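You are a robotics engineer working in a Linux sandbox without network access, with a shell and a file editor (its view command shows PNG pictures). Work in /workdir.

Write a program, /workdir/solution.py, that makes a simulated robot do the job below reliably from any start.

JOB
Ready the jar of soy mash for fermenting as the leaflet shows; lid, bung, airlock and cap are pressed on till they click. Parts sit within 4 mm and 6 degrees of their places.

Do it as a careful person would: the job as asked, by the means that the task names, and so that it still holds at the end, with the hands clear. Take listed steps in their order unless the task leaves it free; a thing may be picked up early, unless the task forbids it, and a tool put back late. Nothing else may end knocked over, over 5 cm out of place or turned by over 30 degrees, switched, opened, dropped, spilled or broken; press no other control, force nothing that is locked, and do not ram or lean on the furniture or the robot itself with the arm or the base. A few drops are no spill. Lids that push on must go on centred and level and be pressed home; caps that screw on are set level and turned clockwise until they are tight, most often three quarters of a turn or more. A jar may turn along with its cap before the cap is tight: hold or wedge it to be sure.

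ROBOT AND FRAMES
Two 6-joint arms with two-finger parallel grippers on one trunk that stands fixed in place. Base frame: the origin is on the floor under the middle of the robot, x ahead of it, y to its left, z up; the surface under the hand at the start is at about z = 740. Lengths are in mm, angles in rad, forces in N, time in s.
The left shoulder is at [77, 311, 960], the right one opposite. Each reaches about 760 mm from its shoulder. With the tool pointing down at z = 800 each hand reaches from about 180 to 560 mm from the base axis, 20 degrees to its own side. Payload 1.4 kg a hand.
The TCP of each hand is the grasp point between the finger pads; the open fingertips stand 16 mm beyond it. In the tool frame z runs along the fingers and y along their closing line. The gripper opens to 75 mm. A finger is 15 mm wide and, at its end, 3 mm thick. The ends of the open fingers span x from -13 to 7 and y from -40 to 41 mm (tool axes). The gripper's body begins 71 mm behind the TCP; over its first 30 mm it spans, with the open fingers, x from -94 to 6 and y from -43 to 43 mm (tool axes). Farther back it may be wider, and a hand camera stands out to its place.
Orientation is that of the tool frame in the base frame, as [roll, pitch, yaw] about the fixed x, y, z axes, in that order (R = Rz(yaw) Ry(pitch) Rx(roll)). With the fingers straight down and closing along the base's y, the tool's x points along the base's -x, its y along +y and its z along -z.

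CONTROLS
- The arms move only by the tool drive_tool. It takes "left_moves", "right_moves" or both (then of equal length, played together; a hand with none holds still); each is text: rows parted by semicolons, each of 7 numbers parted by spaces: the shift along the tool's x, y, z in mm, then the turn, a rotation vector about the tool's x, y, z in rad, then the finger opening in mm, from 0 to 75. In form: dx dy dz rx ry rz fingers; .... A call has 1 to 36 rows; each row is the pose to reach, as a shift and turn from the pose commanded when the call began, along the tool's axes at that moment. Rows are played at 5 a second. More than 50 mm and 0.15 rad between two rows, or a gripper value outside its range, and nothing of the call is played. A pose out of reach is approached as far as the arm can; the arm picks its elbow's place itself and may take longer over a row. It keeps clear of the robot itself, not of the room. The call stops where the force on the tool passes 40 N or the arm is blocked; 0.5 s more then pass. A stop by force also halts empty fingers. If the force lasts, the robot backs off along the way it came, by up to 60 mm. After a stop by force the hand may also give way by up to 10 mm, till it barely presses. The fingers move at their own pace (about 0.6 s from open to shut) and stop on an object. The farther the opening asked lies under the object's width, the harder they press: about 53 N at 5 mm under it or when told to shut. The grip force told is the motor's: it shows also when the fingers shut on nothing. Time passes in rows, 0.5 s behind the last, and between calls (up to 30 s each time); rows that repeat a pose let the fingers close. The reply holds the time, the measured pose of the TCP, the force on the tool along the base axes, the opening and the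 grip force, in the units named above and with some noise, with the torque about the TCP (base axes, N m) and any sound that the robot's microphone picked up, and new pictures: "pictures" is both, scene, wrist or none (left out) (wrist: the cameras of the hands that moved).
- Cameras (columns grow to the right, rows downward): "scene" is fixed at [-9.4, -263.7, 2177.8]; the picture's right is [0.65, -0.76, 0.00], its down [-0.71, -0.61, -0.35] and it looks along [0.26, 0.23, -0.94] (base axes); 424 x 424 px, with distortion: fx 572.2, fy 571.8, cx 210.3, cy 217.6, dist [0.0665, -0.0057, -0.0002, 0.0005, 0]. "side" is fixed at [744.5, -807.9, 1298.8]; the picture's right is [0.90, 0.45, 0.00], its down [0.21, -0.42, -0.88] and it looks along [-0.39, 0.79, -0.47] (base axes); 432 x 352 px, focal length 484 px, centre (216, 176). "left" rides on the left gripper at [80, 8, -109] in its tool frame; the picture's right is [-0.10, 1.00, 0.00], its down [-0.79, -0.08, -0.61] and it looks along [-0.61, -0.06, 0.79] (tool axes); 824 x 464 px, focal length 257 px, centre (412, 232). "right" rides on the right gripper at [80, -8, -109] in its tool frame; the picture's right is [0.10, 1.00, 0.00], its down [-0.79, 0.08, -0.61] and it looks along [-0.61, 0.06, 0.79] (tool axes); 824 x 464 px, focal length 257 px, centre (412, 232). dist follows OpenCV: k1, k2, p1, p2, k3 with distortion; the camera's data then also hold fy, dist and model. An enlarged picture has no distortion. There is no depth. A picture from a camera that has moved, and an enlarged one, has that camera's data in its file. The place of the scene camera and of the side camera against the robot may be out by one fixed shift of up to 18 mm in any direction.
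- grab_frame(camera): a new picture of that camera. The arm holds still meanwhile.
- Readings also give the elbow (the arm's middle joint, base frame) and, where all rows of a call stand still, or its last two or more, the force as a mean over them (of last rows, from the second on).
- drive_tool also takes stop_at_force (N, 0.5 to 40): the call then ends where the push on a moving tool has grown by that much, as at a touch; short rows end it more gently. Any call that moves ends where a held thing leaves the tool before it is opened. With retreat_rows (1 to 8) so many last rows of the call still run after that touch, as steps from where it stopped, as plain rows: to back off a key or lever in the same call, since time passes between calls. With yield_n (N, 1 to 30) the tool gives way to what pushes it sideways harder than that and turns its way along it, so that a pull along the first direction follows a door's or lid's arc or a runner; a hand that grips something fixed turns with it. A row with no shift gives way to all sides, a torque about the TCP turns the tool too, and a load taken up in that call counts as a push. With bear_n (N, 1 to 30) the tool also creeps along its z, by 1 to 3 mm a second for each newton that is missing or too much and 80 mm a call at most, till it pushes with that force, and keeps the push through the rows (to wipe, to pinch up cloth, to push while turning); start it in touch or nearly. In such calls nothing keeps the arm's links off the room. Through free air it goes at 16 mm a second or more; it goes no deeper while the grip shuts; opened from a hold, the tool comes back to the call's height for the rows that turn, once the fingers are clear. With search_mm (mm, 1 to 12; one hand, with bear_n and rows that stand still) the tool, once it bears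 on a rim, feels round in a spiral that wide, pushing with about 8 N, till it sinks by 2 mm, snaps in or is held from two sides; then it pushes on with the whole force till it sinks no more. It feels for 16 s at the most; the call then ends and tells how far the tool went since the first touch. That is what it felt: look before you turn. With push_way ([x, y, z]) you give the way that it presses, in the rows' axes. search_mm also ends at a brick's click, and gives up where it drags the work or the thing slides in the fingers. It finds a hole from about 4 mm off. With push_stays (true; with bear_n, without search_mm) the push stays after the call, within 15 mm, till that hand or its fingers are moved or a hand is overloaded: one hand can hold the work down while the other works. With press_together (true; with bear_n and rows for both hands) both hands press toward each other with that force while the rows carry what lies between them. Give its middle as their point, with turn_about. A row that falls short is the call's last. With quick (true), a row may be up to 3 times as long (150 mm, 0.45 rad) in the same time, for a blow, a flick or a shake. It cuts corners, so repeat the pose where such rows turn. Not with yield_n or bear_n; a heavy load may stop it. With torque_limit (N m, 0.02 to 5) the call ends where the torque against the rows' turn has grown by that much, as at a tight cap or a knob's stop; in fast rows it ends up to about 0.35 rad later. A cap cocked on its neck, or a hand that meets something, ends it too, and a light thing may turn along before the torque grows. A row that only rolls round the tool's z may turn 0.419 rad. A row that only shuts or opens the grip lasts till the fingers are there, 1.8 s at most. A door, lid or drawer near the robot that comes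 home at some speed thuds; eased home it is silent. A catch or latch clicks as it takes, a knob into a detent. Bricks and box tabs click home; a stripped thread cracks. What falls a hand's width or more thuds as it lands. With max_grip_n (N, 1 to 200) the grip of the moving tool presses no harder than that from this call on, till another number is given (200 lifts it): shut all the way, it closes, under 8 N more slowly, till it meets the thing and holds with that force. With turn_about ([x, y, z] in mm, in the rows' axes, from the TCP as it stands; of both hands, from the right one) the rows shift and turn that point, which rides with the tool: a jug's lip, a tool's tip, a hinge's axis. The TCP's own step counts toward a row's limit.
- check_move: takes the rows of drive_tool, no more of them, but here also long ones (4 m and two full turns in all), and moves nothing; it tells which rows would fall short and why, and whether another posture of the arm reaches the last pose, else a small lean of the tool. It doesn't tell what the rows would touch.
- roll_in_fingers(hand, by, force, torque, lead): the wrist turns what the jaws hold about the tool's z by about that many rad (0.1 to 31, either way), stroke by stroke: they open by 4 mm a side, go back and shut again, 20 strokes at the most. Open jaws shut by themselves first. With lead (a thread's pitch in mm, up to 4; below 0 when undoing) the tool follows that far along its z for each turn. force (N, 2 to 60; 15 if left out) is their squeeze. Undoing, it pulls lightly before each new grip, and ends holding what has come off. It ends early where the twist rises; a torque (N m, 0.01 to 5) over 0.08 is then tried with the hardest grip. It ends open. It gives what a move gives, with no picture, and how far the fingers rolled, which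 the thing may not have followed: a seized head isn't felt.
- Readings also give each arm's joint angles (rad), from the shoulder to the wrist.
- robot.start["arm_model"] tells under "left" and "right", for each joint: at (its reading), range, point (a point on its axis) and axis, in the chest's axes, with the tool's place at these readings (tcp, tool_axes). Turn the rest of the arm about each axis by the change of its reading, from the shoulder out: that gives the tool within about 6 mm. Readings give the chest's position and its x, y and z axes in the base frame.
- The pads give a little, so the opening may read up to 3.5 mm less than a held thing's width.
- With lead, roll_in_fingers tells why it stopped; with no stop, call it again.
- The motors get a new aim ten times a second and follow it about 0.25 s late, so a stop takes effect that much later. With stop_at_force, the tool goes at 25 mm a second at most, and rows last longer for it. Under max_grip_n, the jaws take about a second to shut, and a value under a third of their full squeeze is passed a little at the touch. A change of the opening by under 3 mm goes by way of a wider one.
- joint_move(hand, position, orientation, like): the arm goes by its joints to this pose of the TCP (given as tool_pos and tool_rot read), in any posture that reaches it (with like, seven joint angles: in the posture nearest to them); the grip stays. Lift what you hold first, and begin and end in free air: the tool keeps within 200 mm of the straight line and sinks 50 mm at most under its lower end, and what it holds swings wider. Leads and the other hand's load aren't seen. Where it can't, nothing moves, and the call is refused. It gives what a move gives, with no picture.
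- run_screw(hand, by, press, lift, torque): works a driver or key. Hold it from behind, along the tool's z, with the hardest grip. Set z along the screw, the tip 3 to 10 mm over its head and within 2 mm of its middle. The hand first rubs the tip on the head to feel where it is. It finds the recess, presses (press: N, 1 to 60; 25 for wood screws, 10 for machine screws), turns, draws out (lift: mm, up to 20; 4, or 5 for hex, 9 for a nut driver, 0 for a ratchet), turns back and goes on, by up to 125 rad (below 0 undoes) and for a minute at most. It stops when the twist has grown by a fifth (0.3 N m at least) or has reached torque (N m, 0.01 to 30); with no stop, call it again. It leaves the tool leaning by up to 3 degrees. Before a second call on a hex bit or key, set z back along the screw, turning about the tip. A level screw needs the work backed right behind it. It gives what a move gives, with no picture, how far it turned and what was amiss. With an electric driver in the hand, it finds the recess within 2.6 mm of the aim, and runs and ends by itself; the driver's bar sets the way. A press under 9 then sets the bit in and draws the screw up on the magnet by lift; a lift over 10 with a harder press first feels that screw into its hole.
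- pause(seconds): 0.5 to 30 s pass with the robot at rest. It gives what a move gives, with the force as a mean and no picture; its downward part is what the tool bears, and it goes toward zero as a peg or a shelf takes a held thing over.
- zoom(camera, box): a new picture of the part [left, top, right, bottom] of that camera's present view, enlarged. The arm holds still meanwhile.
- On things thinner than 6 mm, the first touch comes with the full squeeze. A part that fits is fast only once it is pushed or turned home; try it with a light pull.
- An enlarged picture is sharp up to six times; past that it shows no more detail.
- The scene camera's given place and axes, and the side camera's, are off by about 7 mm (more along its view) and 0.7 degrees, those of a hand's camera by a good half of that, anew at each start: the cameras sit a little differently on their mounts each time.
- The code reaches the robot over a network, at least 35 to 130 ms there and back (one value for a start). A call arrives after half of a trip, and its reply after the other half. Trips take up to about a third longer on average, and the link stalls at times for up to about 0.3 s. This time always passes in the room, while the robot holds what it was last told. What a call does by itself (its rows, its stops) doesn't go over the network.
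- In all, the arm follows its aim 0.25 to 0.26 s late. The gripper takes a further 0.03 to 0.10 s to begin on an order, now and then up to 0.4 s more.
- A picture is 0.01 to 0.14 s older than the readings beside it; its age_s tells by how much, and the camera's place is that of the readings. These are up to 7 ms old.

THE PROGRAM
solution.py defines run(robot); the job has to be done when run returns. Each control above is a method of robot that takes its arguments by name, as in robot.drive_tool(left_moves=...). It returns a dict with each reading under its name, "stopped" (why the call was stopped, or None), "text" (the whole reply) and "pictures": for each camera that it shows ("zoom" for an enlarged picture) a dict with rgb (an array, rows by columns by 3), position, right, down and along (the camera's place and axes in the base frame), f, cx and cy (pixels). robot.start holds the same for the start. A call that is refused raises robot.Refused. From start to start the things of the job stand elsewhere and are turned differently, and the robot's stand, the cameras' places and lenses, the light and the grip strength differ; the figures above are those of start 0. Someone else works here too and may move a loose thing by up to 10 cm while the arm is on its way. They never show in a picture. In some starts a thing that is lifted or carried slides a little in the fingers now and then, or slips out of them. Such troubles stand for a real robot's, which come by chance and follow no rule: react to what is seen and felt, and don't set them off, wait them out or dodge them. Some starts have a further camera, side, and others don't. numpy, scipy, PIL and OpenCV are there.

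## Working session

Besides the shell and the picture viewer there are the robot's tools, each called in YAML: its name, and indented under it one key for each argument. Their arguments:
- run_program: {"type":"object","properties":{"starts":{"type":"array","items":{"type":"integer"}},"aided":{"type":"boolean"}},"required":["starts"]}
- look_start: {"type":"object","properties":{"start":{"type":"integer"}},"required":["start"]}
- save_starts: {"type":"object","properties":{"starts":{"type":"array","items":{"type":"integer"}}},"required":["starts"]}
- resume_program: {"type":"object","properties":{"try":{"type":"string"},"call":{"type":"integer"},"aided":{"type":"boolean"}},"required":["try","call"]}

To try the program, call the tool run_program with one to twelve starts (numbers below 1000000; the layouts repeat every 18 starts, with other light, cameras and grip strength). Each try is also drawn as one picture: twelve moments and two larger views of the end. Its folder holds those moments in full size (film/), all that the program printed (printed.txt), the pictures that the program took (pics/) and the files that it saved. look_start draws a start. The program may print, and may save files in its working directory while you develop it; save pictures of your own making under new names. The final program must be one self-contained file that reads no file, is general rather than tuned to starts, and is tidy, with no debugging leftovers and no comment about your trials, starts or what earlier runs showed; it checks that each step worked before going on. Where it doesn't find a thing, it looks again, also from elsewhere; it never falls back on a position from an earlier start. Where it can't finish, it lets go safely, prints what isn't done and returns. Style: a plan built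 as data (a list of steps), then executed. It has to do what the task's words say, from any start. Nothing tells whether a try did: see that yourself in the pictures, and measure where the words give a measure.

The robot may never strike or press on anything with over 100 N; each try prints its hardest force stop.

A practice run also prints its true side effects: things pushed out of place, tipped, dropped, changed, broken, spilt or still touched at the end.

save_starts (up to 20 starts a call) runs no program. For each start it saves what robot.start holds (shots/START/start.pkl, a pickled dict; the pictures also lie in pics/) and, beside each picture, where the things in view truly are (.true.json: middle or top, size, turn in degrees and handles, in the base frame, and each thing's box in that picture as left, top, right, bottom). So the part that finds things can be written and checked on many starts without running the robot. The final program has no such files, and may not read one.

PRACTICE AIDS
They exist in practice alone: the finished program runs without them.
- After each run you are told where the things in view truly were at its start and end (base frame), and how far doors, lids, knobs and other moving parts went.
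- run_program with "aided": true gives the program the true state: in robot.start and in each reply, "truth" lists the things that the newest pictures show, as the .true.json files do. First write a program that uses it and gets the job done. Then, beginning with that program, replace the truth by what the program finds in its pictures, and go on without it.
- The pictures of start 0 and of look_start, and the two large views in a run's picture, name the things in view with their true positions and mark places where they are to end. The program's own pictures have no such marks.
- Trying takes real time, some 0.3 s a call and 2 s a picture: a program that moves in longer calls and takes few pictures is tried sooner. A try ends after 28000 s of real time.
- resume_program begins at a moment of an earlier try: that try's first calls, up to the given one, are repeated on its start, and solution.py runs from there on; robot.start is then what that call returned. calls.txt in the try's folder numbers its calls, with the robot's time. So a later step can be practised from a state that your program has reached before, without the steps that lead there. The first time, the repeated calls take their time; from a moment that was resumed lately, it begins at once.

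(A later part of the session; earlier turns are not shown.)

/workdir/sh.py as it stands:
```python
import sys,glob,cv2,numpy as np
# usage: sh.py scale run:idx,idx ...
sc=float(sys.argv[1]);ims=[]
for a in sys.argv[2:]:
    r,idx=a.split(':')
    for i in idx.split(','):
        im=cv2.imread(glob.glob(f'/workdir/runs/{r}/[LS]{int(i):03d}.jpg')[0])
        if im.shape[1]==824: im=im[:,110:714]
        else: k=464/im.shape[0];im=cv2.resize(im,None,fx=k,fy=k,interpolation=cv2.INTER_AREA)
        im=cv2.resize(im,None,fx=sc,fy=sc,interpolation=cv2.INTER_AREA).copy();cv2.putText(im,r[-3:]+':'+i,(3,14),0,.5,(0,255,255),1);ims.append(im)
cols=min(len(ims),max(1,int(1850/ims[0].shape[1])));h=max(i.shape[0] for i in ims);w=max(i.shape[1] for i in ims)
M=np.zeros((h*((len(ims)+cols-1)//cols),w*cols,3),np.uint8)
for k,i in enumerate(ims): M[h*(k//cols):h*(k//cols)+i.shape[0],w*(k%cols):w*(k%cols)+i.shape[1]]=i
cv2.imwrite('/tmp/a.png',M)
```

```bash
cd /workdir && python3 sh.py 0.75 047_start184:87,95,104 047_start180:35; cat src/20_vision.py
```

```text
# ---------------------------------------------------------------------------------- shapes and pictures

class Shape:
    """A body of revolution, given by closed outlines of (radius, height), each counter-clockwise."""

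    CELL, AROUND = 0.25, 30

    def __init__(self, *outlines, clear=False):
        self.clear = clear
        self.outlines = [np.array(outline, float) for outline in outlines]
        self.corners = np.vstack(self.outlines)
        self.radius, self.height = self.corners.max(0)
        self.middle = (self.corners[:, 1].min() + self.height) / 2
        self.size = np.hypot(self.radius, self.height - self.middle)
        self.bulk = self.corners[self.corners[:, 0] > 0.9 * self.radius, 1].mean()  # the height at which it is widest
        empty = np.ones((np.array([self.height + 2 * self.AROUND, self.radius + self.AROUND]) / self.CELL).astype(int), np.uint8)
        for outline in self.outlines:
            cv2.fillPoly(empty, [np.round((outline + [0, self.AROUND]) / self.CELL * 16).astype(np.int32)], 0, shift=4)
        outside, inside = (cv2.distanceTransform(mask, cv2.DIST_L2, 5) for mask in (empty, 1 - empty))
        self.distances = (outside - inside + 1 - empty) * self.CELL
        rows, columns = np.nonzero(1 - empty)
        chosen = np.searchsorted(np.cumsum(columns), np.linspace(0.01, 0.99, 70) * columns.sum())
        self.filling = (columns[chosen, None] * self.CELL * heading(np.arange(70) * 2.4)
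                        + (rows[chosen, None] * self.CELL - self.AROUND) * UP)
        self.skin = np.vstack([radius * heading(all_round(16)) + height * UP for radius, height in self.corners])

    def distance(self, points):
        """How far points in the body's frame lie outside it."""
        radius, height = np.hypot(points[..., 0], points[..., 1]), points[..., 2]
        column = np.minimum(radius / self.CELL + 0.5, self.distances.shape[1] - 1)
        row = np.clip((height + self.AROUND) / self.CELL + 0.5, 0, self.distances.shape[0] - 1)
        at_least = np.maximum(radius - self.radius, abs(height - self.height / 2) - self.height / 2)
        return np.maximum(self.distances[row.astype(int), column.astype(int)], at_least)

    def lowest(self, pose):
        """The body's lowest point."""
        downhill = unit(pose.axis[2] * pose.axis - UP)
        points = pose.position + self.corners @ np.array([downhill, pose.axis])
        return points[points[:, 2].argmin()]

    def hides(self, eye, points):
        """Which points this body hides from an eye; all in the body's frame."""
        way, to_middle = unit(eye - points), self.middle * UP - points
        nearest = (to_middle * way).sum(1)
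        near = (length(to_middle - way * nearest[:, None]) < self.size) & (nearest > -self.size)
        first = np.maximum(nearest[near] - self.size, 0.8)
        along = first[:, None] + (nearest[near] + self.size - first)[:, None] * np.linspace(0, 1, 70) ** 1.6
        near[near] = (self.distance(points[near, None] + way[near, None] * along[..., None]) < -0.1).any(1)
        return near

    def edges(self, eye, spacing):
        """Points on the edges that an eye sees, their directions, and whether they are contours or mere creases."""
        eye_radius, eye_angle = np.hypot(eye[0], eye[1]), np.arctan2(eye[1], eye[0])
        found = []
        for outline in self.outlines:
            sides = np.roll(outline, -1, 0) - outline
            normals = unit(sides[:, ::-1] * [1, -1])
            for i, (radius, height) in enumerate(outline):
                if radius == 0:
                    continue
                angle = all_round(max(16, int(2 * np.pi * radius / spacing)))
                to_eye = np.c_[eye_radius * np.cos(angle - eye_angle) - radius, np.full_like(angle, eye[2] - height)]
                before, after = to_eye @ normals[i - 1] > 0, to_eye @ normals[i] > 0
                cos, sin, zero = np.cos(angle), np.sin(angle), 0 * angle
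                circle = np.c_[radius * cos, radius * sin, height + zero, -sin, cos, zero, before ^ after]
                found.append(circle[before | after])
                if normals[i, 0] < 0.2 or length(sides[i]) < 1.9:
                    continue
                grazing = (radius - normals[i, 1] / normals[i, 0] * (eye[2] - height)) / max(eye_radius, 1e-6)
                if abs(grazing) < 0.98:
                    count = max(1, int(length(sides[i]) / spacing))
                    line = outline[i] + (np.arange(count)[:, None] + 0.5) / count * sides[i]
                    for angle in eye_angle + np.arccos(grazing) * np.array([1, -1]):
                        plane = np.array([heading(angle), UP])
                        found.append(np.c_[line @ plane, np.tile(unit(sides[i]) @ plane, (count, 1)), np.ones(count)])
        found = np.vstack(found)
        found = found[~self.hides(eye, found[:, :3])]
        return found[:, :3], found[:, 3:6], found[:, 6] > 0


class Box:
    """A block about its frame's origin."""

    def __init__(self, *sides):
        self.half = np.array(sides) / 2
        self.size = length(self.half)

    def distance(self, points):
        beyond = abs(points) - self.half
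        return length(np.maximum(beyond, 0)) + np.minimum(beyond.max(-1), 0)


class Cloud:
    """A body known by points on it that lie some 20 mm apart."""

    def __init__(self, points):
        self.tree = cKDTree(points)

    def distance(self, points):
        return self.tree.query(points, distance_upper_bound=100)[0].clip(max=100) - 10


class Fingers:
    """The two fingers at some opening, as wedges in the tool's frame."""

    FACES = np.array([[1, 0, 0], [0, 0, 1], [0, 0, -1], [-1, 0, 1.1], [0, -1, 0], [0, 1, 0.3]])

    def __init__(self, opening):
        self.opening = opening

    def section(self, side, back):
        """The four corners of one finger's cross-section, so far back from its tip."""
        return np.array([[x, side * (self.opening / 2 + y), 16 - back]
                         for x in (6, -2 - 0.95 * back) for y in (0, 3 + 0.27 * back)])

    def hides(self, eye, points):
        """Which points lie behind a finger, or close enough to it to be confused with its edge."""
        bounds = np.array([7.5, 17.5, 80, 21.5, 1 - self.opening / 2, 9.3 + self.opening / 2])
        hidden = np.zeros(len(points), bool)
        for mirror in ([1, 1, 1], [1, -1, 1]):
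            faces = self.FACES * mirror
            rate = (points - eye) @ faces.T
            share = (bounds - faces @ eye) / np.where(rate == 0, 1e-9, rate)
            hidden |= np.where(rate < 0, share, 0).max(1) < np.where(rate >= 0, share, 1).min(1).clip(max=1)
        return hidden


class View:
    """A picture with its camera's best known pose, and the (body, pose) pairs that may hide things in it."""

    def __init__(self, picture, rig, posture=None):
        self.rgb = np.asarray(picture["rgb"])
        self.size = np.array(self.rgb.shape[1::-1])
        self.focal = picture["f"]
        self.centre = np.array([picture["cx"], picture["cy"]]) - 0.5
        self.rig, self.posture = rig, posture
        self.values, self.spread = np.zeros(6), rig.UNSTEADINESS
        self.pose = rig.camera(posture)[0]
        self.screens = []

    def project(self, points):
        local = self.pose.inward(points)
        depth = np.maximum(local[..., 2], 1e-3)
        return local[..., :2] / depth[..., None] * self.focal + self.centre, depth

    def ray(self, pixels):
        """The directions of pixels, scaled to a depth of one."""
        flat = (np.asarray(pixels) - self.centre) / self.focal
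        return np.concatenate([flat, np.ones_like(flat[..., :1])], -1) @ self.pose.rotation.T

    def at_height(self, pixels, height):
        ray = self.ray(pixels)
        return self.pose.position + ray * ((height - self.pose.position[2]) / ray[..., 2])[..., None]

    def grain(self, point):
        """The size of a pixel at a point."""
        return max(self.project(point)[1], 30) / self.focal

    def sample(self, pixels):
        grid = pixels.reshape(len(pixels), -1, 2).astype(np.float32)
        colours = cv2.remap(self.rgb, grid, None, cv2.INTER_LINEAR, borderMode=cv2.BORDER_REPLICATE)
        return colours.reshape(pixels.shape[:-1] + (3,)).astype(np.float32)

    def shows(self, points):
        pixels, depth = self.project(points)
        shown = (pixels > 3).all(1) & (pixels < self.size - 4).all(1) & (depth > 20)
        for body, pose in self.screens:
            shown[shown] = ~body.hides(pose.inward(self.pose.position), pose.inward(points[shown]))
        return shown

    def edges(self, shape, pose, spacing):
        """A body's edges in this picture: their points, pixels, normals and weights."""
        step = max(spacing * self.grain(pose.at(shape.middle)), shape.radius / 25)
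        points, tangents, contour = shape.edges(pose.inward(self.pose.position), step)
        points = pose.outward(points)
        shown = self.shows(points)
        points, tangents = points[shown], tangents[shown] @ pose.rotation.T
        pixels, depth = self.project(points)
        along = self.project(points + 0.1 * tangents)[0] - pixels
        weights = np.minimum(length(along) * depth / (0.1 * self.focal), 1) * np.where(contour[shown], 1, 0.3)
        return points, pixels, unit(along)[:, ::-1] * [-1, 1], weights

    def nearest_edges(self, pixels, normals, reach):
        """How far along each normal the picture's most likely edge lies, and how clear that is (0 to 1)."""
        pace = max(0.5, reach / 12)
        across = np.arange(-int(reach / pace) - 4, int(reach / pace) + 5) * pace
        along = np.linspace(-1, 1, 5)[:, None] * max(2, reach / 4) * (normals[:, None, ::-1] * [1, -1])
        profiles = self.sample((pixels[:, None] + across[:, None] * normals[:, None])[:, :, None] + along[:, None])
        blur = max(0.9 / pace, 1.0)
        contrast = length(gaussian_filter1d(profiles.mean(2), blur, axis=1, order=1)) * blur * 2.5
        left, peak, right = contrast[:, :-2], contrast[:, 1:-1], contrast[:, 2:]
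        offsets = across[1:-1] + pace * np.clip(0.5 * (left - right) / np.minimum(left - 2 * peak + right, -1e-6), -0.5, 0.5)
        clarity = ((peak >= left) & (peak > right) & (abs(offsets) <= reach)) * peak ** 2 / (peak ** 2 + 20 ** 2)
        best = np.arange(len(pixels)), np.argmax(clarity * np.sqrt(peak) * np.exp(-1.4 * (offsets / reach) ** 2), 1)
        return offsets[best], clarity[best]


@dataclass
class Match:
    """A body's pose as one picture shows it, its covariance (shift, turn), and the share of its edges that agree."""

    pose: Pose
    covariance: np.ndarray
    quality: float


NO_MATCH = Match(Pose(np.zeros(3)), np.eye(6), 0.0)


def best_of(matches):
    return max(matches, key=lambda match: match.quality)


def misfit(pose, other):
    """The shift and the swing of the axis that lead from one pose of a part to another."""
    return np.r_[other.position - pose.position, swing(pose.axis, other.axis)]


def fit_edges(view, shape, start, depth, tilt):
    """Refines a body's pose until its edges lie on those of the picture; it starts right to about a depth and a tilt."""
    pose, grain = start, view.grain(start.at(shape.middle))
    prior = np.diag(np.repeat([20.0, tilt], 3) ** -2)
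    prior[:3, :3] += np.outer(*[unit(start.at(shape.middle) - view.pose.position) / depth] * 2)
    widest = np.clip(0.05 * shape.size / grain + 1 / grain, 4, 20)
    for reach in (*np.geomspace(widest, 2.5, 5), 2.5):
        points, pixels, normals, weights = view.edges(shape, pose, 3)
        if weights.sum() < 8:
            return NO_MATCH
        offsets, clarity = view.nearest_edges(pixels, normals, reach)
        middle = pose.at(shape.middle)
        slant = (normals * (pixels - view.centre)).sum(1) / view.focal
        gradient = (np.c_[normals, -slant] * (view.focal / view.project(points)[1])[:, None]) @ view.pose.rotation.T
        jacobian = np.c_[gradient, np.cross(points - middle, gradient)]
        pull, step = np.r_[start.at(shape.middle) - middle, swing(pose.axis, start.axis)], np.zeros(6)
        for scale in np.array([2, 1.4, 1, 1]) * reach / 3:
            trust = weights * clarity / (1 + ((offsets - jacobian @ step) / scale) ** 2) ** 2
            trust *= min(1, 15 / max(trust.sum(), 1e-6)) / (reach / 6) ** 2
            normal = jacobian.T @ (jacobian * trust[:, None])
            step = np.linalg.solve(normal + prior, jacobian.T @ (trust * offsets) + prior @ pull)
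        axis = turn(step[3:]) @ pose.axis
        pose = Pose.along(middle + step[:3] - shape.middle * axis, axis)
    agree = (abs(offsets - jacobian @ step) < 1.1) * np.minimum(clarity / 0.15, 1)
    quality = weights @ agree / (weights.sum() + 3)
    mistaken_edges = np.repeat([0.1, 0.5 * DEGREE], 3) + np.repeat([8, 6 * DEGREE], 3) * max(0.68 - quality, 0)
    mistaken_size = np.r_[middle - view.pose.position, 0, 0, 0] * (0.008 + (0.4 * grain + 0.05) / shape.radius)
    covariance = (np.linalg.inv(normal + np.diag(np.repeat([50.0, 1.0], 3) ** -2))
                  + np.diag(mistaken_edges ** 2) + np.outer(mistaken_size, mistaken_size))
    if shape.clear:  # its inner edges can be taken for its outer ones
        nod = 4 * DEGREE * unit(np.cross(axis, middle - view.pose.position))
        covariance += block_diag(np.outer(axis, axis), np.outer(nod, nod))
    to_foot = np.block([[np.eye(3), skew(shape.middle * axis)], [np.zeros((3, 3)), np.eye(3)]])
    return Match(pose, to_foot @ covariance @ to_foot.T, quality)


def slide_outlines(view, shape, poses, radius, likeness=None):
    """Slides each pose's outline over the picture, up to a radius; gives (score, pose) for its best place.

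    A likeness map, if given, tells for each pixel how well its colour suits the body.
    """
    middle = poses[0].at(shape.middle)
    grain = view.grain(middle)
    shrink = min(1.0, 45 * grain / max(shape.size, 22))
    room = int(radius / grain * shrink) + 1
    half = int(2.2 * shape.size / grain * shrink) + room + 2
    corner = view.project(middle)[0] * shrink - half
    smooth = cv2.GaussianBlur(view.rgb, (0, 0), 0.45 / shrink) if shrink < 0.8 else view.rgb

    def cut(picture):
        return cv2.warpAffine(picture, np.c_[np.eye(2) * shrink, -corner], (2 * half + 1,) * 2, borderMode=cv2.BORDER_REPLICATE)

    def windows(pixels):
        cells = np.clip(np.round(pixels * shrink - corner).astype(int) - room, 0, 2 * (half - room))
        return [np.s_[y:y + 2 * room + 1, x:x + 2 * room + 1] for x, y in cells]

    patch = cv2.GaussianBlur(cut(smooth).astype(np.float32), (0, 0), 0.9)
    suits = None if likeness is None else cut(likeness)
    dx, dy = cv2.Sobel(patch, -1, 1, 0) / 8, cv2.Sobel(patch, -1, 0, 1) / 8
    xx, yy, xy = (dx * dx).sum(2), (dy * dy).sum(2), (dx * dy).sum(2)
    cosines, sines = (cv2.GaussianBlur(part / (xx + yy + 4 ** 2), (0, 0), 0.8) for part in (xx - yy, 2 * xy))
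    results = []
    for pose in poses:
        _, pixels, normals, weights = view.edges(shape, pose, 2.5 / shrink)
        score = np.zeros((2 * room + 1,) * 2, np.float32)
        for window, (nx, ny), weight in zip(windows(pixels), normals.tolist(), weights.tolist()):
            score += weight * (nx * nx - ny * ny) * cosines[window] + weight * 2 * nx * ny * sines[window]
        if suits is not None:
            score *= np.mean([suits[window] for window in windows(view.project(pose.outward(shape.filling))[0])], 0)
        pixel, depth = view.project(pose.at(shape.middle))
        _, best, _, cell = cv2.minMaxLoc(score)
        place = view.pose.position + view.ray(pixel + (np.array(cell) - room) / shrink) * depth
        results.append((best / (weights.sum() + 8), pose.moved(place - pose.at(shape.middle))))
    return results


def most_promising(results, count):
    """The poses with the highest scores, leaving out those that are much like a better one."""
    poses = []
    for _, pose in sorted(results, key=lambda result: -result[0]):
        if len(poses) < count and all(length(misfit(pose, better) * np.repeat([1, 25], 3)) > 3 for better in poses):
            poses.append(pose)
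    return poses


def turned(shape, pose, axis):
    """A body's pose, turned about its middle to another axis."""
    return Pose.along(pose.at(shape.middle) - shape.middle * axis, axis)


def resting(shape, place, axis, floor):
    """The pose of a body with its bulk over a place and its lowest point at a height."""
    pose = Pose.along(place - shape.bulk * axis, axis)
    return pose.moved(UP * (floor - shape.lowest(pose)[2]))


def set_down(view, shape, pose, floor):
    """A body's pose, slid along the line of sight until it rests on a floor."""
    middle = pose.at(shape.middle)
    place = view.at_height(view.project(middle)[0], floor + middle[2] - shape.lowest(pose)[2])
    return pose.moved(place - middle)


def tilted_axes(tilts, count):
    """Directions all round at some tilts, given in degrees; so many if they are level, else as far apart."""
    return [heading(side) * np.sin(tilt) + UP * np.cos(tilt)
            for tilt in np.multiply(tilts, DEGREE) for side in all_round(max(round(count * np.sin(tilt)), 1))]


def find_shape(view, shape, guess, radius, depth, tilt):
    """The matches for a body within a radius of a guess whose depth and tilt have these standard deviations."""
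    outward = guess.at(shape.middle) - view.pose.position
    depths = int(min(2.5 * depth / length(outward), 0.16) / 0.04)
    leans = [0, 8, 16, 24][:1 + int(tilt / (3.5 * DEGREE))]
    poses = [turned(shape, guess, guess.rotation @ axis) for axis in tilted_axes(leans, 43)]
    poses = [pose.moved(outward * 0.04 * k) for pose in poses for k in sorted(range(-depths, depths + 1), key=abs)]
    starts = [pose for pose in most_promising(slide_outlines(view, shape, poses, radius), 3)
              if length(misfit(guess, pose) * np.repeat([1, shape.size], 3)) > 0.8]
    return [fit_edges(view, shape, pose, max(depth, 2), max(tilt, 0.5 * DEGREE)) for pose in [guess] + starts]


def find_resting(view, shape, place, tilts, floor):
    """The matches for a body that lies near a place, turned any way, at one of some tilts or leaning on something."""
    axes = tilted_axes([*tilts, *[12, 24] * (0 in tilts)], 2 * shape.size)
    results = slide_outlines(view, shape, [resting(shape, place, axis, floor) for axis in axes], 25)
    place = set_down(view, shape, most_promising(results, 1)[0], floor).at(shape.bulk)
    results += slide_outlines(view, shape, [resting(shape, place, axis, floor) for axis in axes], 12)
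    matches = [fit_edges(view, shape, pose, 8, 0.1) for pose in most_promising(results, 12)]
    best = best_of(matches).pose
    matches += find_shape(view, shape, Pose.along(best.at(2 * shape.bulk), -best.axis), 6, 6, 0.1)
    return [NO_MATCH] + [match for match in matches if abs(np.subtract(match.pose.tilt / DEGREE, tilts)).min() < 32]


def find_fingertips(view, tool, opening):
    """Where in the tool's frame the camera must be, to see both dark fingertips where its picture has them."""
    points, normals = [], []
    for side in 1, -1:
        tip, back = (tool.outward(Fingers(opening).section(side, back)) for back in (0, 9))
        for start, end in itertools.pairwise([back[2], tip[2], tip[0], tip[1], back[1]]):
            points += list(np.linspace(start, end, 7)[1:-1])
            normals += [side * unit(view.project(end)[0] - view.project(start)[0])[::-1] * [1, -1]] * 5
    shift, normals = np.zeros(3), np.array(normals) / view.grain(tool.position)
    for pace in 1.0, 0.25:
        shifts = shift + pace * np.array(list(itertools.product(range(-12, 13), repeat=3)))
        pixels = view.project(np.array(points) - shifts[:, None])[0]
        outside, inside = (view.sample(pixels + way * (pace + 0.2) * normals).mean(2) + 20 for way in (1, -1))
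        shift = shifts[np.sqrt(np.log(outside / inside).clip(0, 0.8)).sum(1).argmax()]
    return tool.inward(view.pose.position + shift)
```

```bash
cd /workdir && cat src/40_survey.py; cat ev.sh tr.sh seg.sh; cat t11.py
```

```text
# ---------------------------------------------------------------------------------- the table from above

WORK_AREA = np.linspace(np.linspace([170, -640, TABLE], [300, 580, TABLE], 25),
                        np.linspace([780, -640, TABLE], [780, 580, TABLE], 25), 13).reshape(-1, 3)
BOARD_TOP = TABLE + 10


def work_area_in(view, heights):
    """The outline in a picture of the work area, at some heights over the table."""
    pixels, depth = view.project(np.vstack([WORK_AREA + height * UP for height in heights]))
    return cv2.convexHull(pixels[depth > 50].clip(0, view.size).astype(np.float32))[:, 0]


def take_overview(robot, camera, rig, posture=None):
    """One sharp picture of the work area, pieced together from enlargements by a camera that looks down on it."""
    frame = View(robot.grab_frame(camera=camera)["pictures"][camera], rig, posture)
    outline = work_area_in(frame, (0, 80))
    low, high = outline.min(0), outline.max(0)
    scale = max(frame.grain(frame.at_height((low + high) / 2, TABLE + 40)) / 0.8, 1)
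    tile = frame.size / scale
    counts = np.maximum(np.ceil((high - low - 0.06 * tile) / (0.94 * tile)).astype(int), 1)
    centre = (frame.centre + 0.5 - low) * scale
    mosaic = np.zeros((*((high - low) * scale).astype(int)[::-1], 3), np.uint8)
    for cell in itertools.product(*map(range, counts)):
        middle = (low + high) / 2 + (cell - (counts - 1) / 2) * 0.94 * tile
        first = np.clip(middle - tile / 2, 0, frame.size - tile)
        square = (first + np.array([[0, 0], [1, 0], [1, 1], [0, 1]]) * tile).astype(np.float32)
        if cv2.intersectConvexConvex(outline, square)[0] < 0.03 * tile.prod():
            continue
        piece = robot.zoom(camera=camera, box=[round(float(v)) for v in (*first, *(first + tile))])["pictures"]["zoom"]
        seen = frame.rgb[int(first[1]):int(first[1] + tile[1]), int(first[0]):int(first[0] + tile[0])]
        shrunk = cv2.resize(piece["rgb"], seen.shape[1::-1], interpolation=cv2.INTER_AREA)
        gain = 0.8 * np.median((seen + 1.0) / (shrunk + 1.0), (0, 1))
        ratio = frame.focal * scale / piece["f"]
        shift = centre - 0.5 - ratio * (np.array([piece["cx"], piece["cy"]]) - 0.5)
        cv2.warpAffine(cv2.transform(piece["rgb"], np.diag(gain)), np.c_[np.eye(2) * ratio, shift], mosaic.shape[1::-1],
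                       mosaic, cv2.INTER_CUBIC, cv2.BORDER_TRANSPARENT)
    return View({"rgb": mosaic, "f": frame.focal * scale, "cx": centre[0], "cy": centre[1]}, rig, posture)


def largest_patches(mask, least):
    """The pixels of each connected patch that has at least so many, largest first."""
    _, labels, stats, _ = cv2.connectedComponentsWithStats(mask.astype(np.uint8))
    order = 1 + np.argsort(-stats[1:, cv2.CC_STAT_AREA])
    return [np.argwhere(labels == label)[:, ::-1] for label in order if stats[label, cv2.CC_STAT_AREA] >= least]


def highest_peaks(picture, width, count):
    """The rows and columns of a picture's highest local maxima."""
    peaks = np.argwhere(picture == cv2.dilate(picture, np.ones((width, width), np.uint8)))
    return peaks[np.argsort(-picture[tuple(peaks.T)])[:count]]


class Survey:
    """Searches an overview for things by colour and outline. What is found is struck from the search."""

    def __init__(self, view):
        self.view, self.wood, self.paper = view, [], []
        logs = np.log(cv2.GaussianBlur(view.rgb, (0, 0), 1).astype(np.float32) + 5)
        self.tints = np.dstack([logs[..., 0] - logs[..., 1], logs[..., 2] - logs[..., 1], logs[..., 1]])
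        self.free = np.zeros(view.rgb.shape[:2], np.float32)
        self.paint(work_area_in(view, [0]), 1)
        self.grain = view.grain(view.at_height(view.size / 2, TABLE))
        samples = self.tints[::8, ::8][self.free[::8, ::8] > 0]
        cloth = np.percentile(samples, [25, 50, 50], axis=0).diagonal()
        for _ in range(12):
            cloth = np.average(samples, 0, np.exp(-0.5 * length((samples - cloth) / [0.05, 0.05, 0.4]) ** 2))
        self.tints -= cloth
        self.ground = np.maximum(CLOTH.likeness(self.tints), WOOD.likeness(self.tints))
        table = np.vstack(largest_patches(self.thick(CLOTH.likeness(self.tints) * self.free > 0.7, 15), 20000 / self.grain ** 2))
        self.free[:] = 0
        self.paint(table, 1)

    def paint(self, pixels, value):
        cv2.fillConvexPoly(self.free, cv2.convexHull(np.round(pixels).astype(np.int32)), value)

    def thick(self, mask, width):
        """The parts of a mask that are at least so many mm wide."""
        radius = width / 2 / self.grain
        core = cv2.distanceTransform(mask.astype(np.uint8), cv2.DIST_L2, 5) > radius
        return cv2.distanceTransform((~core).astype(np.uint8), cv2.DIST_L2, 5) <= radius + 1

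    def strike(self, shape, pose):
        """Takes the place of a body from the search; a ring leaves its middle free."""
        pixels = self.view.project(pose.outward(shape.skin))[0].reshape(-1, 16, 2)
        for i in range(16):
            self.paint(pixels[:, [i - 1, i]].reshape(-1, 2), 0)

    def find_boards(self):
        wood = self.thick(~self.thick(WOOD.likeness(self.tints) * self.free < 0.4, 9), 16)
        self.wood = [cv2.convexHull(pixels.astype(np.float32))[:, 0] for pixels in largest_patches(wood, 20000 / self.grain ** 2)]

    def find_leaflet(self):
        paper = self.thick(~self.thick(WHITE.likeness(self.tints) * self.free < 0.4, 4), 7)
        for pixels in largest_patches(paper, 8000 / self.grain ** 2):
            points = self.view.at_height(pixels, TABLE)
            if np.percentile(points[:, 0], 1) > 520 and np.ptp(points[:, 1]) > 200:
                self.paint(pixels, 0)
                self.paper = [pixels[::20]]
                return

    def boards(self):
        """The wooden boards, as (box, pose) pairs."""
        rectangles = [cv2.minAreaRect(self.view.at_height(pixels, BOARD_TOP)[:, :2].astype(np.float32)) for pixels in self.wood]
        return [(Box(*sides, 20), Pose([*middle, TABLE], turn(angle * DEGREE * UP)))
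                for middle, sides, angle in rectangles if min(sides) > 120 and middle[0] < 680]

    def fixtures(self):
        """The boards, and the leaflet that leans back behind the jar, as (box, pose) pairs."""
        fixtures = self.boards()
        for pixels in self.paper:
            points = self.view.at_height(pixels, TABLE)
            front = np.percentile(points[:, 0], 1)
            across = points[points[:, 0] < front + 40, 1]
            foot = Pose([front, (across.min() + across.max()) / 2, TABLE], turn([0, 15 * DEGREE, 0]))
            fixtures.append((Box(100, np.ptp(across), 280), foot * Pose([50, 0, 140])))
        return fixtures

    def floor(self, view, shape, pose):
        """The height of the ground under a body that a view shows at a pose, and whether that ground is level."""
        place = set_down(view, shape, pose, TABLE + 5).at(shape.middle)
        aside = min([board.distance(frame.inward(place) * [1, 1, 0]) for board, frame in self.boards()], default=0)
        return BOARD_TOP if aside < 0 else TABLE, aside <= -10 or aside > shape.radius + 8

    def landmark(self, view, shape, pose, lean):
        """A landmark for a body that a view shows at a pose, right to about a lean, set down on what lies under it."""
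        floor, level = self.floor(view, shape, pose)
        if level and abs(pose.axis[2]) > np.cos(lean):
            return Landmark(set_down(view, shape, turned(shape, pose, UP * np.sign(pose.axis[2])), floor), 20, 0.5, 0.005)
        return Landmark(set_down(view, shape, pose, floor), 20, 4, 0.25)

    def likely_places(self, shape, likeness, count):
        """The pixels around which most of a colour lies, in a patch of a body's size with bare ground about it."""
        def blur(picture, reach):
            return cv2.GaussianBlur(cv2.resize(picture, None, fx=0.25, fy=0.25, interpolation=cv2.INTER_AREA),
                                    (0, 0), reach / self.grain / 4)

        score = blur(likeness, 0.75 * shape.radius) * blur(self.ground, 1.5 * shape.size) ** 2
        return [4 * peak[::-1] + 1.5 for peak in highest_peaks(score, 7, count) if score[tuple(peak)] > 0.002]

    def mean_at(self, picture, pixels):
        columns, rows = np.clip(np.round(pixels), 0, self.view.size - 1).astype(int).T
        return picture[rows, columns].mean()

    def best_match(self, shape, likeness, ranked, lean, apart=True):
        """Refines the most promising poses, and keeps the one whose edges and colour agree best."""
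        best, most = NO_MATCH, 0.15
        for pose in most_promising(ranked, 5):
            match = fit_edges(self.view, shape, pose, 10 + 70 * lean, lean)
            if match.quality < 0.4:
                continue
            inside = self.view.project(match.pose.outward(shape.filling))[0]
            _, rim, normals, _ = self.view.edges(shape, match.pose, 3)
            open_ground = np.maximum(*(self.mean_at(self.ground, rim + side * normals) for side in (4, -4))) if apart else 1
            merit = match.quality * np.sqrt(self.mean_at(likeness, inside) * open_ground) * (1.15 if match.pose.tilt < 0.5 else 1)
            if merit > most:
                best, most = match, merit
        return best

    def search(self, shape, likeness, tilts, lean=0.3):
        """Finds a body that rests within a lean of one of the tilts, given how likely each pixel belongs to it."""
        likeness = (1 - self.ground) * likeness
        likeness *= self.free * np.where(self.thick(likeness > 0.2, 2.7 * shape.radius), 0.1, 1)
        ranked, floor = [], TABLE + 5
        for pixel in self.likely_places(shape, likeness, 6):
            place = self.view.at_height(pixel, floor + min(shape.middle, 1.2 * shape.radius))
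            poses = [resting(shape, place, axis, floor) for axis in tilted_axes(tilts, shape.size)]
            ranked += slide_outlines(self.view, shape, poses, 0.8 * shape.size, likeness)
        return self.best_match(shape, likeness, ranked, lean)

    def search_sleeve(self, jar):
        """Finds the sleeve on its circle round the jar."""
        likeness = SLEEVE.colour.likeness(self.tints) * np.maximum(self.free, 0.5)
        poses = [Pose(jar.position + SLEEVE_OFFSET * heading(side)) for side in all_round(60)]
        ranked = [slide_outlines(self.view, SLEEVE.shape, [pose], 4, likeness)[0] for pose in poses]
        return self.best_match(SLEEVE.shape, likeness, ranked, 0.02, apart=False)
#!/bin/bash
# ev.sh run : key events
grep -E "=== STEP|SETBACK|heard|CHECK.*False|lower False|END|Traceback|REFUSED" /workdir/runs/$1/trace.txt | sed -E "s/CALL drive_tool //; s/=== STEP/S/; s/ cpu [0-9]+//" | cut -c1-${2:-90} | tr '\n' '|' ; echo
#!/bin/bash
# tr.sh run from to [width]
sed -n "/=== STEP $2 /,/=== STEP $3 \|Traceback/p" /workdir/runs/$1/trace.txt | grep -v "vsTruth" | cut -c1-${4:-130}
#!/bin/bash
# seg.sh run fromcall tocall [width]
awk -v a=$2 -v b=$3 '{n=substr($1,2)+0; if(n>=a&&n<=b) print}' /workdir/runs/$1/trace.txt | grep -v vsTruth | cut -c1-${4:-170}
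from ld import *
import main
class Fake:
    Refused=KeyError
    def __init__(s,st): s.start=st
def fake_send(self,aims,**o):
    self.joints=aims[-1].copy();self.rows=getattr(self,'rows',0)+len(aims)
Arm.send=fake_send;Arm.anchor=lambda s:None
def desc(arm,t):
    z=t.axis;return 'az%4.0f p%3.0f q%s'%(np.arctan2(z[1],z[0])/DEGREE,np.arccos(-z[2])/DEGREE,arm.chain.solve(t).round(1))
for run in sys.argv[1:]:
  d=log(run);main.take_overview=lambda r,cam,rig,posture=None:View(d['over'],rig)
  B=Bench(Fake(d['start']));t0=time.time();B.survey();print(run,'survey %.0fs'%(time.time()-t0),[t.name for t in B.SEARCH_ORDER+[SLEEVE] if t not in B.marks])
  for step in PLAN:
    for k in range(3):
      t0=time.time();T=None
      try:
        T=plan_transfer(B,step);t1=time.time()
        T.arm.opening=75;B.move(T.arm,raised(T.pick));T.arm.load=step.part;T.arm.load_seat=T.pick.inverse()*B.marks[step.part].pose;T.arm.width=T.hold.site.width
        B.move(T.arm,T.place.moved(UP*(step.entry+25-step.seat-step.slide)));t2=time.time()
        W=watch_post(B,step,T) if T.final else T.arm.partner.parking;B.move(T.arm.partner,W);T.arm.load=None
      except Setback as e:
        print(step.part.name,e)
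        for a in B.arms: a.load=None
        B.marks[step.part]=Landmark(over_base(B,step,step.seat));B.complete(step);break
      print('%-8s'%step.part.name[-8:],T.arm.side[0],'F' if T.final else 's','c%.1f h%.0f/%.0f ph%4.0f'%(T.cost,T.hold.site.height,T.hold.site.aside,T.hold.pitch/DEGREE),desc(T.arm,T.pick)[:12],'|',desc(T.arm,T.place)[:12],'W',W.position.round(),desc(T.arm.partner,W)[:12],'%.1f %.1f %.1f'%(t1-t0,t2-t1,time.time()-t2))
      if T.final: B.marks[step.part]=Landmark(over_base(B,step,step.seat));B.complete(step);break
      B.marks[step.part]=Landmark(T.place*T.arm.load_seat)
```

View /tmp/a.png

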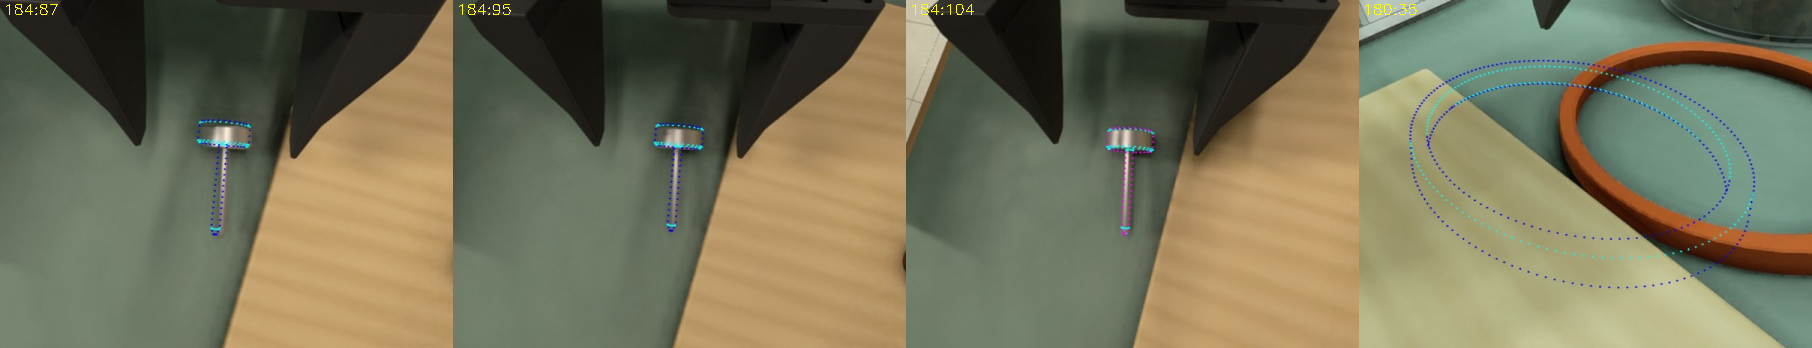

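```bash
cd /workdir && ./tr.sh 047_start184 9 10 170 | head -70; ./tr.sh 047_start180 3 4 170 | head -20
```

```text
[409 878] === STEP 9 thermometer real 1926 cpu 275
[409 878] plan thermometer right final c3.5 h60 ph60 [ 386. -303.  763.] az-72 p34 -> [ 519. -125.  863.] az48 p60
[412 895] look L087 r !mometer q0.00 d[ 0.1 -0.2  0. ]; ow post q0.59
[412 895] SETBACK the thermometer is not where it was
[429 920] jar_in_place True
[429 920] survey S088 missing ['thermometer']
[429 920] === STEP 9 thermometer real 2003 cpu 299
[432 946] look L089 r !mometer q0.35 d[0. 0. 0.]; sleeve q0.98 d[0. 0. 0.]
[432 946]        sleeve 
[433 946] look L090 l mometer q0.45 d[-1.5 -2.8  2.7]; sleeve q0.87 d[ 0.   0.2 -0.2]; ow post q0.76
[434 946] look L091 l mometer q0.43 d[-9.3  4.4 -6.9]; sleeve q0.84 d[ 0. -0. -0.]; gh post q0.89; ow post q0.75
[435 946] look L092 r !mometer q0.34 d[0. 0. 0.]; sleeve q0.97 d[0. 0. 0.]
[435 946]        sleeve 
[435 946] CHECK thermometer () False unseen
[442 967] survey S093 missing []
[442 967] SETBACK the thermometer cannot be taken as it lies
[459 984] jar_in_place True
[459 984] survey S094 missing []
[459 984] === STEP 9 thermometer real 2114 cpu 333
[459 984] plan thermometer right final c5.3 h60 ph60 [ 387. -303.  764.] az-77 p33 -> [ 518. -123.  863.] az36 p60
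[461 1004] look L095 r !mometer q0.00 d[ 0.2 -1.   0. ]; ow post q0.83
[461 1004] SETBACK the thermometer is not where it was
[478 1022] jar_in_place True
[478 1022] survey S096 missing ['thermometer']
[478 1022] === STEP 9 thermometer real 2174 cpu 355
[481 1050] look L097 r !mometer q0.24 d[0. 0. 0.]; sleeve q0.98 d[ 0. -0.  0.]
[481 1050]        sleeve 
[482 1050] look L098 l mometer q0.47 d[-1.8 -2.7  2.5]; sleeve q0.89 d[ 0.   0.1 -0.1]; ow post q0.76
[483 1050] look L099 l mometer q0.41 d[-9.1  4.2 -6.8]; sleeve q0.90 d[-0. -0.  0.]; gh post q0.93; ow post q0.75
[484 1050] look L100 r !mometer q0.16 d[-0. -0.  0.]; sleeve q0.96 d[ 0. -0.  0.]
[484 1050]        sleeve 
[484 1050] CHECK thermometer () False unseen
[491 1073] survey S101 missing []
[491 1073] plan thermometer left final c10.1 h60 ph66 [666. 135. 767.] az-46 p34 -> [ 516. -118.  862.] az0 p66
[493 1088] look L102 l mometer q0.60 d[ 20.2 -23.    0.9]
[493 1088] SETBACK the thermometer cannot be taken as it lies
[510 1114] jar_in_place True
[510 1114] survey S103 missing []
[510 1114] === STEP 9 thermometer real 2317 cpu 405
[510 1114] plan thermometer right final c7.5 h60 ph66 [ 389. -304.  764.] az-100 p30 -> [ 519. -125.  862.] az48 p66
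[512 1135] look L104 r mometer q0.75 d[ 0.6 -1.  -3.7]
[526 1158] settle n=12 [ 1.3  0.7 -2.5  1.7 -0.3 -0.8]
[527 1159] fingers 0 -> 30.7 tool [ 388.  -304.9  764.8] F [ 0.5  0.1 -0.1]
[528 1161] comes_loose True [-0.5 -0.4 13.7]
[533 1182] look L105 r mometer q0.84 d[ 0.1  0.8 -1.5]; sleeve q0.78 d[1.7 0.4 0.1]; lid q0.78
[533 1182]        sleeve 
[534 1182] look L106 l mometer q0.89 d[-2.4 -2.6  0.5]; sleeve q0.88 d[-1.4 -1.2  0.1]; ow post q0.88
[534 1182]    held-vs-entry [-2.   1.4 20.9  2.8 -1.9]
[542 1198] settle n=6 [ 0.3 -0.3  0.9  0.1 -0.1  0.3]
[543 1198] look L107 r mometer q0.83 d[ 0.2  0.1 -1.4]; sleeve q0.82 d[-0.2  0.1 -0. ]; jar q0.81; lid q0.85; ng ring q0.87
[543 1198]        sleeve 
[544 1198] look L108 l mometer q0.90 d[-0.5 -0.5  0.5]; sleeve q0.87 d[ 0.   0.1 -0.3]; ow post q0.84
[544 1198]    held-vs-entry [-0.5 -0.4  2.6  0.2 -0. ]
[549 1208] settle n=5 [ 0.3 -0.2  0.7 -0.4  0.1 -0.1]
[550 1208] look L109 r mometer q0.81 d[ 0.2  0.2 -0.5]; sleeve q0.82 d[0.2 0.1 0.1]; jar q0.82; lid q0.91; ng ring q0.90
[550 1208]        sleeve 
[551 1208] look L110 l mometer q0.92 d[-0.1  0.1  0.4]; sleeve q0.87 d[-0.1 -0.  -0.2]; ow post q0.87
[551 1208]    held-vs-entry [-0.3  0.4  3.2  0.4 -0.2]
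[552 1215] dip 8.0 moved [ 0.2 -0.8 -7.7] F [-1.1 -0.8 -0.4]
[553 1220] lower True vs seat [ 0.3 -0.3  0.6  0.  -0.5] F [-1.4 -0.1 -0.2]
[554 1221] fingers 51 -> 50.5 tool [ 520.3 -122.9  828.4] F [-0.1 -1.2  0.4]
[556 1225] fingers 75 -> 74.3 tool [ 518.8 -123.1  887. ] F [ 1.8 -1.2 -0.1]
[557 1225] look L111 r mometer q0.89 d[0.6 0.8 0.6]
[558 1225] look L112 l mometer q0.87 d[-0.9 -0.9  0.6]; sleeve q0.93 d[0.1 0.  0. ]
[558 1225] CHECK thermometer () True [-0.4 -0.1  1.2 -0.   0.3]
[560 1244] END real 2498 cpu 437
[148 305] === STEP 3 sealing ring real 594 cpu 95
[148 305] plan sealing ring left final c1.8 h12 ph36 [495. 215. 777.] az-11 p33 -> [513.  52. 878.] az-24 p36
[150 317] look L035 l !ng ring q0.00 d[-0. -0. -0.]
[150 317] SETBACK the sealing ring is not where it was
[165 338] jar_in_place True
[165 338] survey S036 missing []
[165 338] === STEP 3 sealing ring real 676 cpu 125
[165 338] plan sealing ring left final c2.0 h12 ph36 [493. 156. 761.] az-50 p36 -> [513.  52. 878.] az-24 p36
[167 370] look L037 l ng ring q0.81 d[ 0.4 -0.2  0.2]; sleeve q0.86
[172 378] settle n=3 [-0.5 -0.4 -0.  -0.4  0.8 -0.3]
[173 379] fingers 0 -> 4.9 tool [493.4 155.7 760.7] F [ 1.  -0.1 -0.5]
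[174 381] comes_loose True [ 0.4 -0.4 14.3]
[178 398] look L038 l jar q0.72 d[-0.4  0.6  0.1]; ng ring q0.72 d[-0.9  1.3 -2.2]; lid q0.67; mometer q0.80; airlock q0.74;  weight q0.76; gh post q0.93; float q0.87; ow
[179 398] look L039 r jar q0.69 d[ 1.3 -0.5 -0.1]; ng ring q0.80 d[-0.3  0.8  1. ]; g plate q0.83; sleeve q0.73;  weight q0.80
[179 398]    held-vs-entry [-3.4  3.1 24.2  0.3  0.5]
[187 415] settle n=6 [ 0.3 -0.1 -0.3  0.4  0.1  0.2]
[188 415] look L040 l jar q0.68 d[-0.7 -0.4  0.1]; ng ring q0.70 d[-0.6 -0.5 -1. ]; lid q0.76; g plate q0.90; mometer q0.83; airlock q0.67; gh post q0.93; float q0.77; ow
[189 415] look L041 r jar q0.65 d[-0.1 -0.  -0.3]; ng ring q0.77 d[-0.3  0.3  0.1]; sleeve q0.79;  weight q0.66
[189 415]    held-vs-entry [-0.9  0.2  3.5 -0.   0.3]
[201 433] settle n=12 [ 0.9  0.2 -0.   0.2 -0.3  0. ]
```

```bash
cd /workdir && cat ld.py | head -60; cat t35.py | head -40; cat fake.py
```

```text
import os
os.environ['OMP_NUM_THREADS']='1'
import pickle,glob,sys,time,numpy as np,cv2
from PIL import Image
np.set_printoptions(precision=2,suppress=True,linewidth=170)
def log(run): return pickle.load(open(glob.glob(f'/workdir/runs/{run}*/log.pkl')[0],'rb'))
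def sheet(ims,out='/tmp/a.png',cols=2,scale=1,rot=True):
    ims=[cv2.resize(np.ascontiguousarray(i[::-1,::-1] if rot else i),None,fx=scale,fy=scale,interpolation=cv2.INTER_AREA if scale<1 else cv2.INTER_CUBIC) for i in ims]
    h=max(i.shape[0] for i in ims);w=max(i.shape[1] for i in ims)
    M=np.zeros((h*((len(ims)+cols-1)//cols),w*cols,3),np.uint8)
    for k,i in enumerate(ims): M[h*(k//cols):h*(k//cols)+i.shape[0],w*(k%cols):w*(k%cols)+i.shape[1]]=i
    Image.fromarray(M).save(out)
def draw(view,pairs,img=None,col=(255,0,255),sp=5):
    img=view.rgb.copy() if img is None else img
    for shape,pose in pairs:
        _,px,_,w=view.edges(shape,pose,sp)
        for p,ww in zip(px,w): cv2.circle(img,tuple(np.round(p*16).astype(int).tolist()),10,col if ww>.3 else (0,255,255),-1,cv2.LINE_AA,4)
    return img
def crop(view,img,point,half,size=300):
    c=view.project(np.asarray(point,float))[0];h=half/view.grain(np.asarray(point,float));k=size/2/h
    return cv2.warpAffine(img,np.array([[k,0,size/2-k*c[0]],[0,k,size/2-k*c[1]]]),(size,size),flags=cv2.INTER_CUBIC)
from main import *
TH={'mash jar':JAR,'pressing plate':PLATE,'stoneware weight':WEIGHTS[0],'sealing ring':RING,'jar lid':LID,'bored bung':BUNG,'airlock':AIRLOCK,'airlock float':FLOAT,'airlock cap':CAP,'dial thermometer':THERMOMETER}
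SH={k:v.shape for k,v in TH.items()}
def rough(t):
    c=np.array(t['centre'],float);sh=SH[t['name']]
    if t['name']=='mash jar': return Pose(np.r_[(c-16.5*heading(t['yaw']*DEGREE))[:2],740])
    if t['tilt']>170: return Pose.along(c+UP*sh.height/2,-UP)
    return Pose(c-UP*sh.height/2)
from ld import *
ims=[]
for run in sorted(glob.glob('runs/056_*')):
    for side,seat,pics in pickle.load(open(run+'/tips.pkl','rb')):
        es=[]
        for png,f,c,w in pics:
            v=View.__new__(View);v.rgb=cv2.imdecode(png,1);v.size=np.array(v.rgb.shape[1::-1]);v.focal=f;v.centre=c;v.pose=seat;t=time.time()
            es.append(find_fingertips(v,Pose(np.zeros(3)),w))
        print(run[-3:],side[0],*(np.array(es)-seat.position),'%.1fs'%(time.time()-t))
        v.pose=Pose(np.median(es,0),seat.rotation)
        for sd in 1,-1:
            img=(255*(v.rgb/255.)**0.6).astype(np.uint8);c=np.array([2,sd*38,13.]);k=100/(11/v.grain(c));pc=v.project(c)[0]
            img=cv2.warpAffine(img,np.array([[k,0,100-k*pc[0]],[0,k,100-k*pc[1]]]),(200,200),flags=cv2.INTER_CUBIC)
            for back in (0,9):
                for x in v.project(Fingers(w).section(sd,back))[0]: cv2.circle(img,tuple(((x-pc)*k+100).round().astype(int).tolist()),1,(255,0,255) if back else (255,255,0),-1)
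            ims.append(img)
sheet(ims,cols=8)
import hooks
from hooks import *
class Fake:
    Refused=KeyError;start={}
ROWS=[]
def fake_send(self,aims,**o):
    self.joints=aims[-1].copy();ROWS.append(np.array(aims))
def load(path):
    Arm.send=fake_send;Arm.anchor=lambda s:None;S.f=sys.stdout
    return restore('/workdir/runs/'+path,Fake())
```

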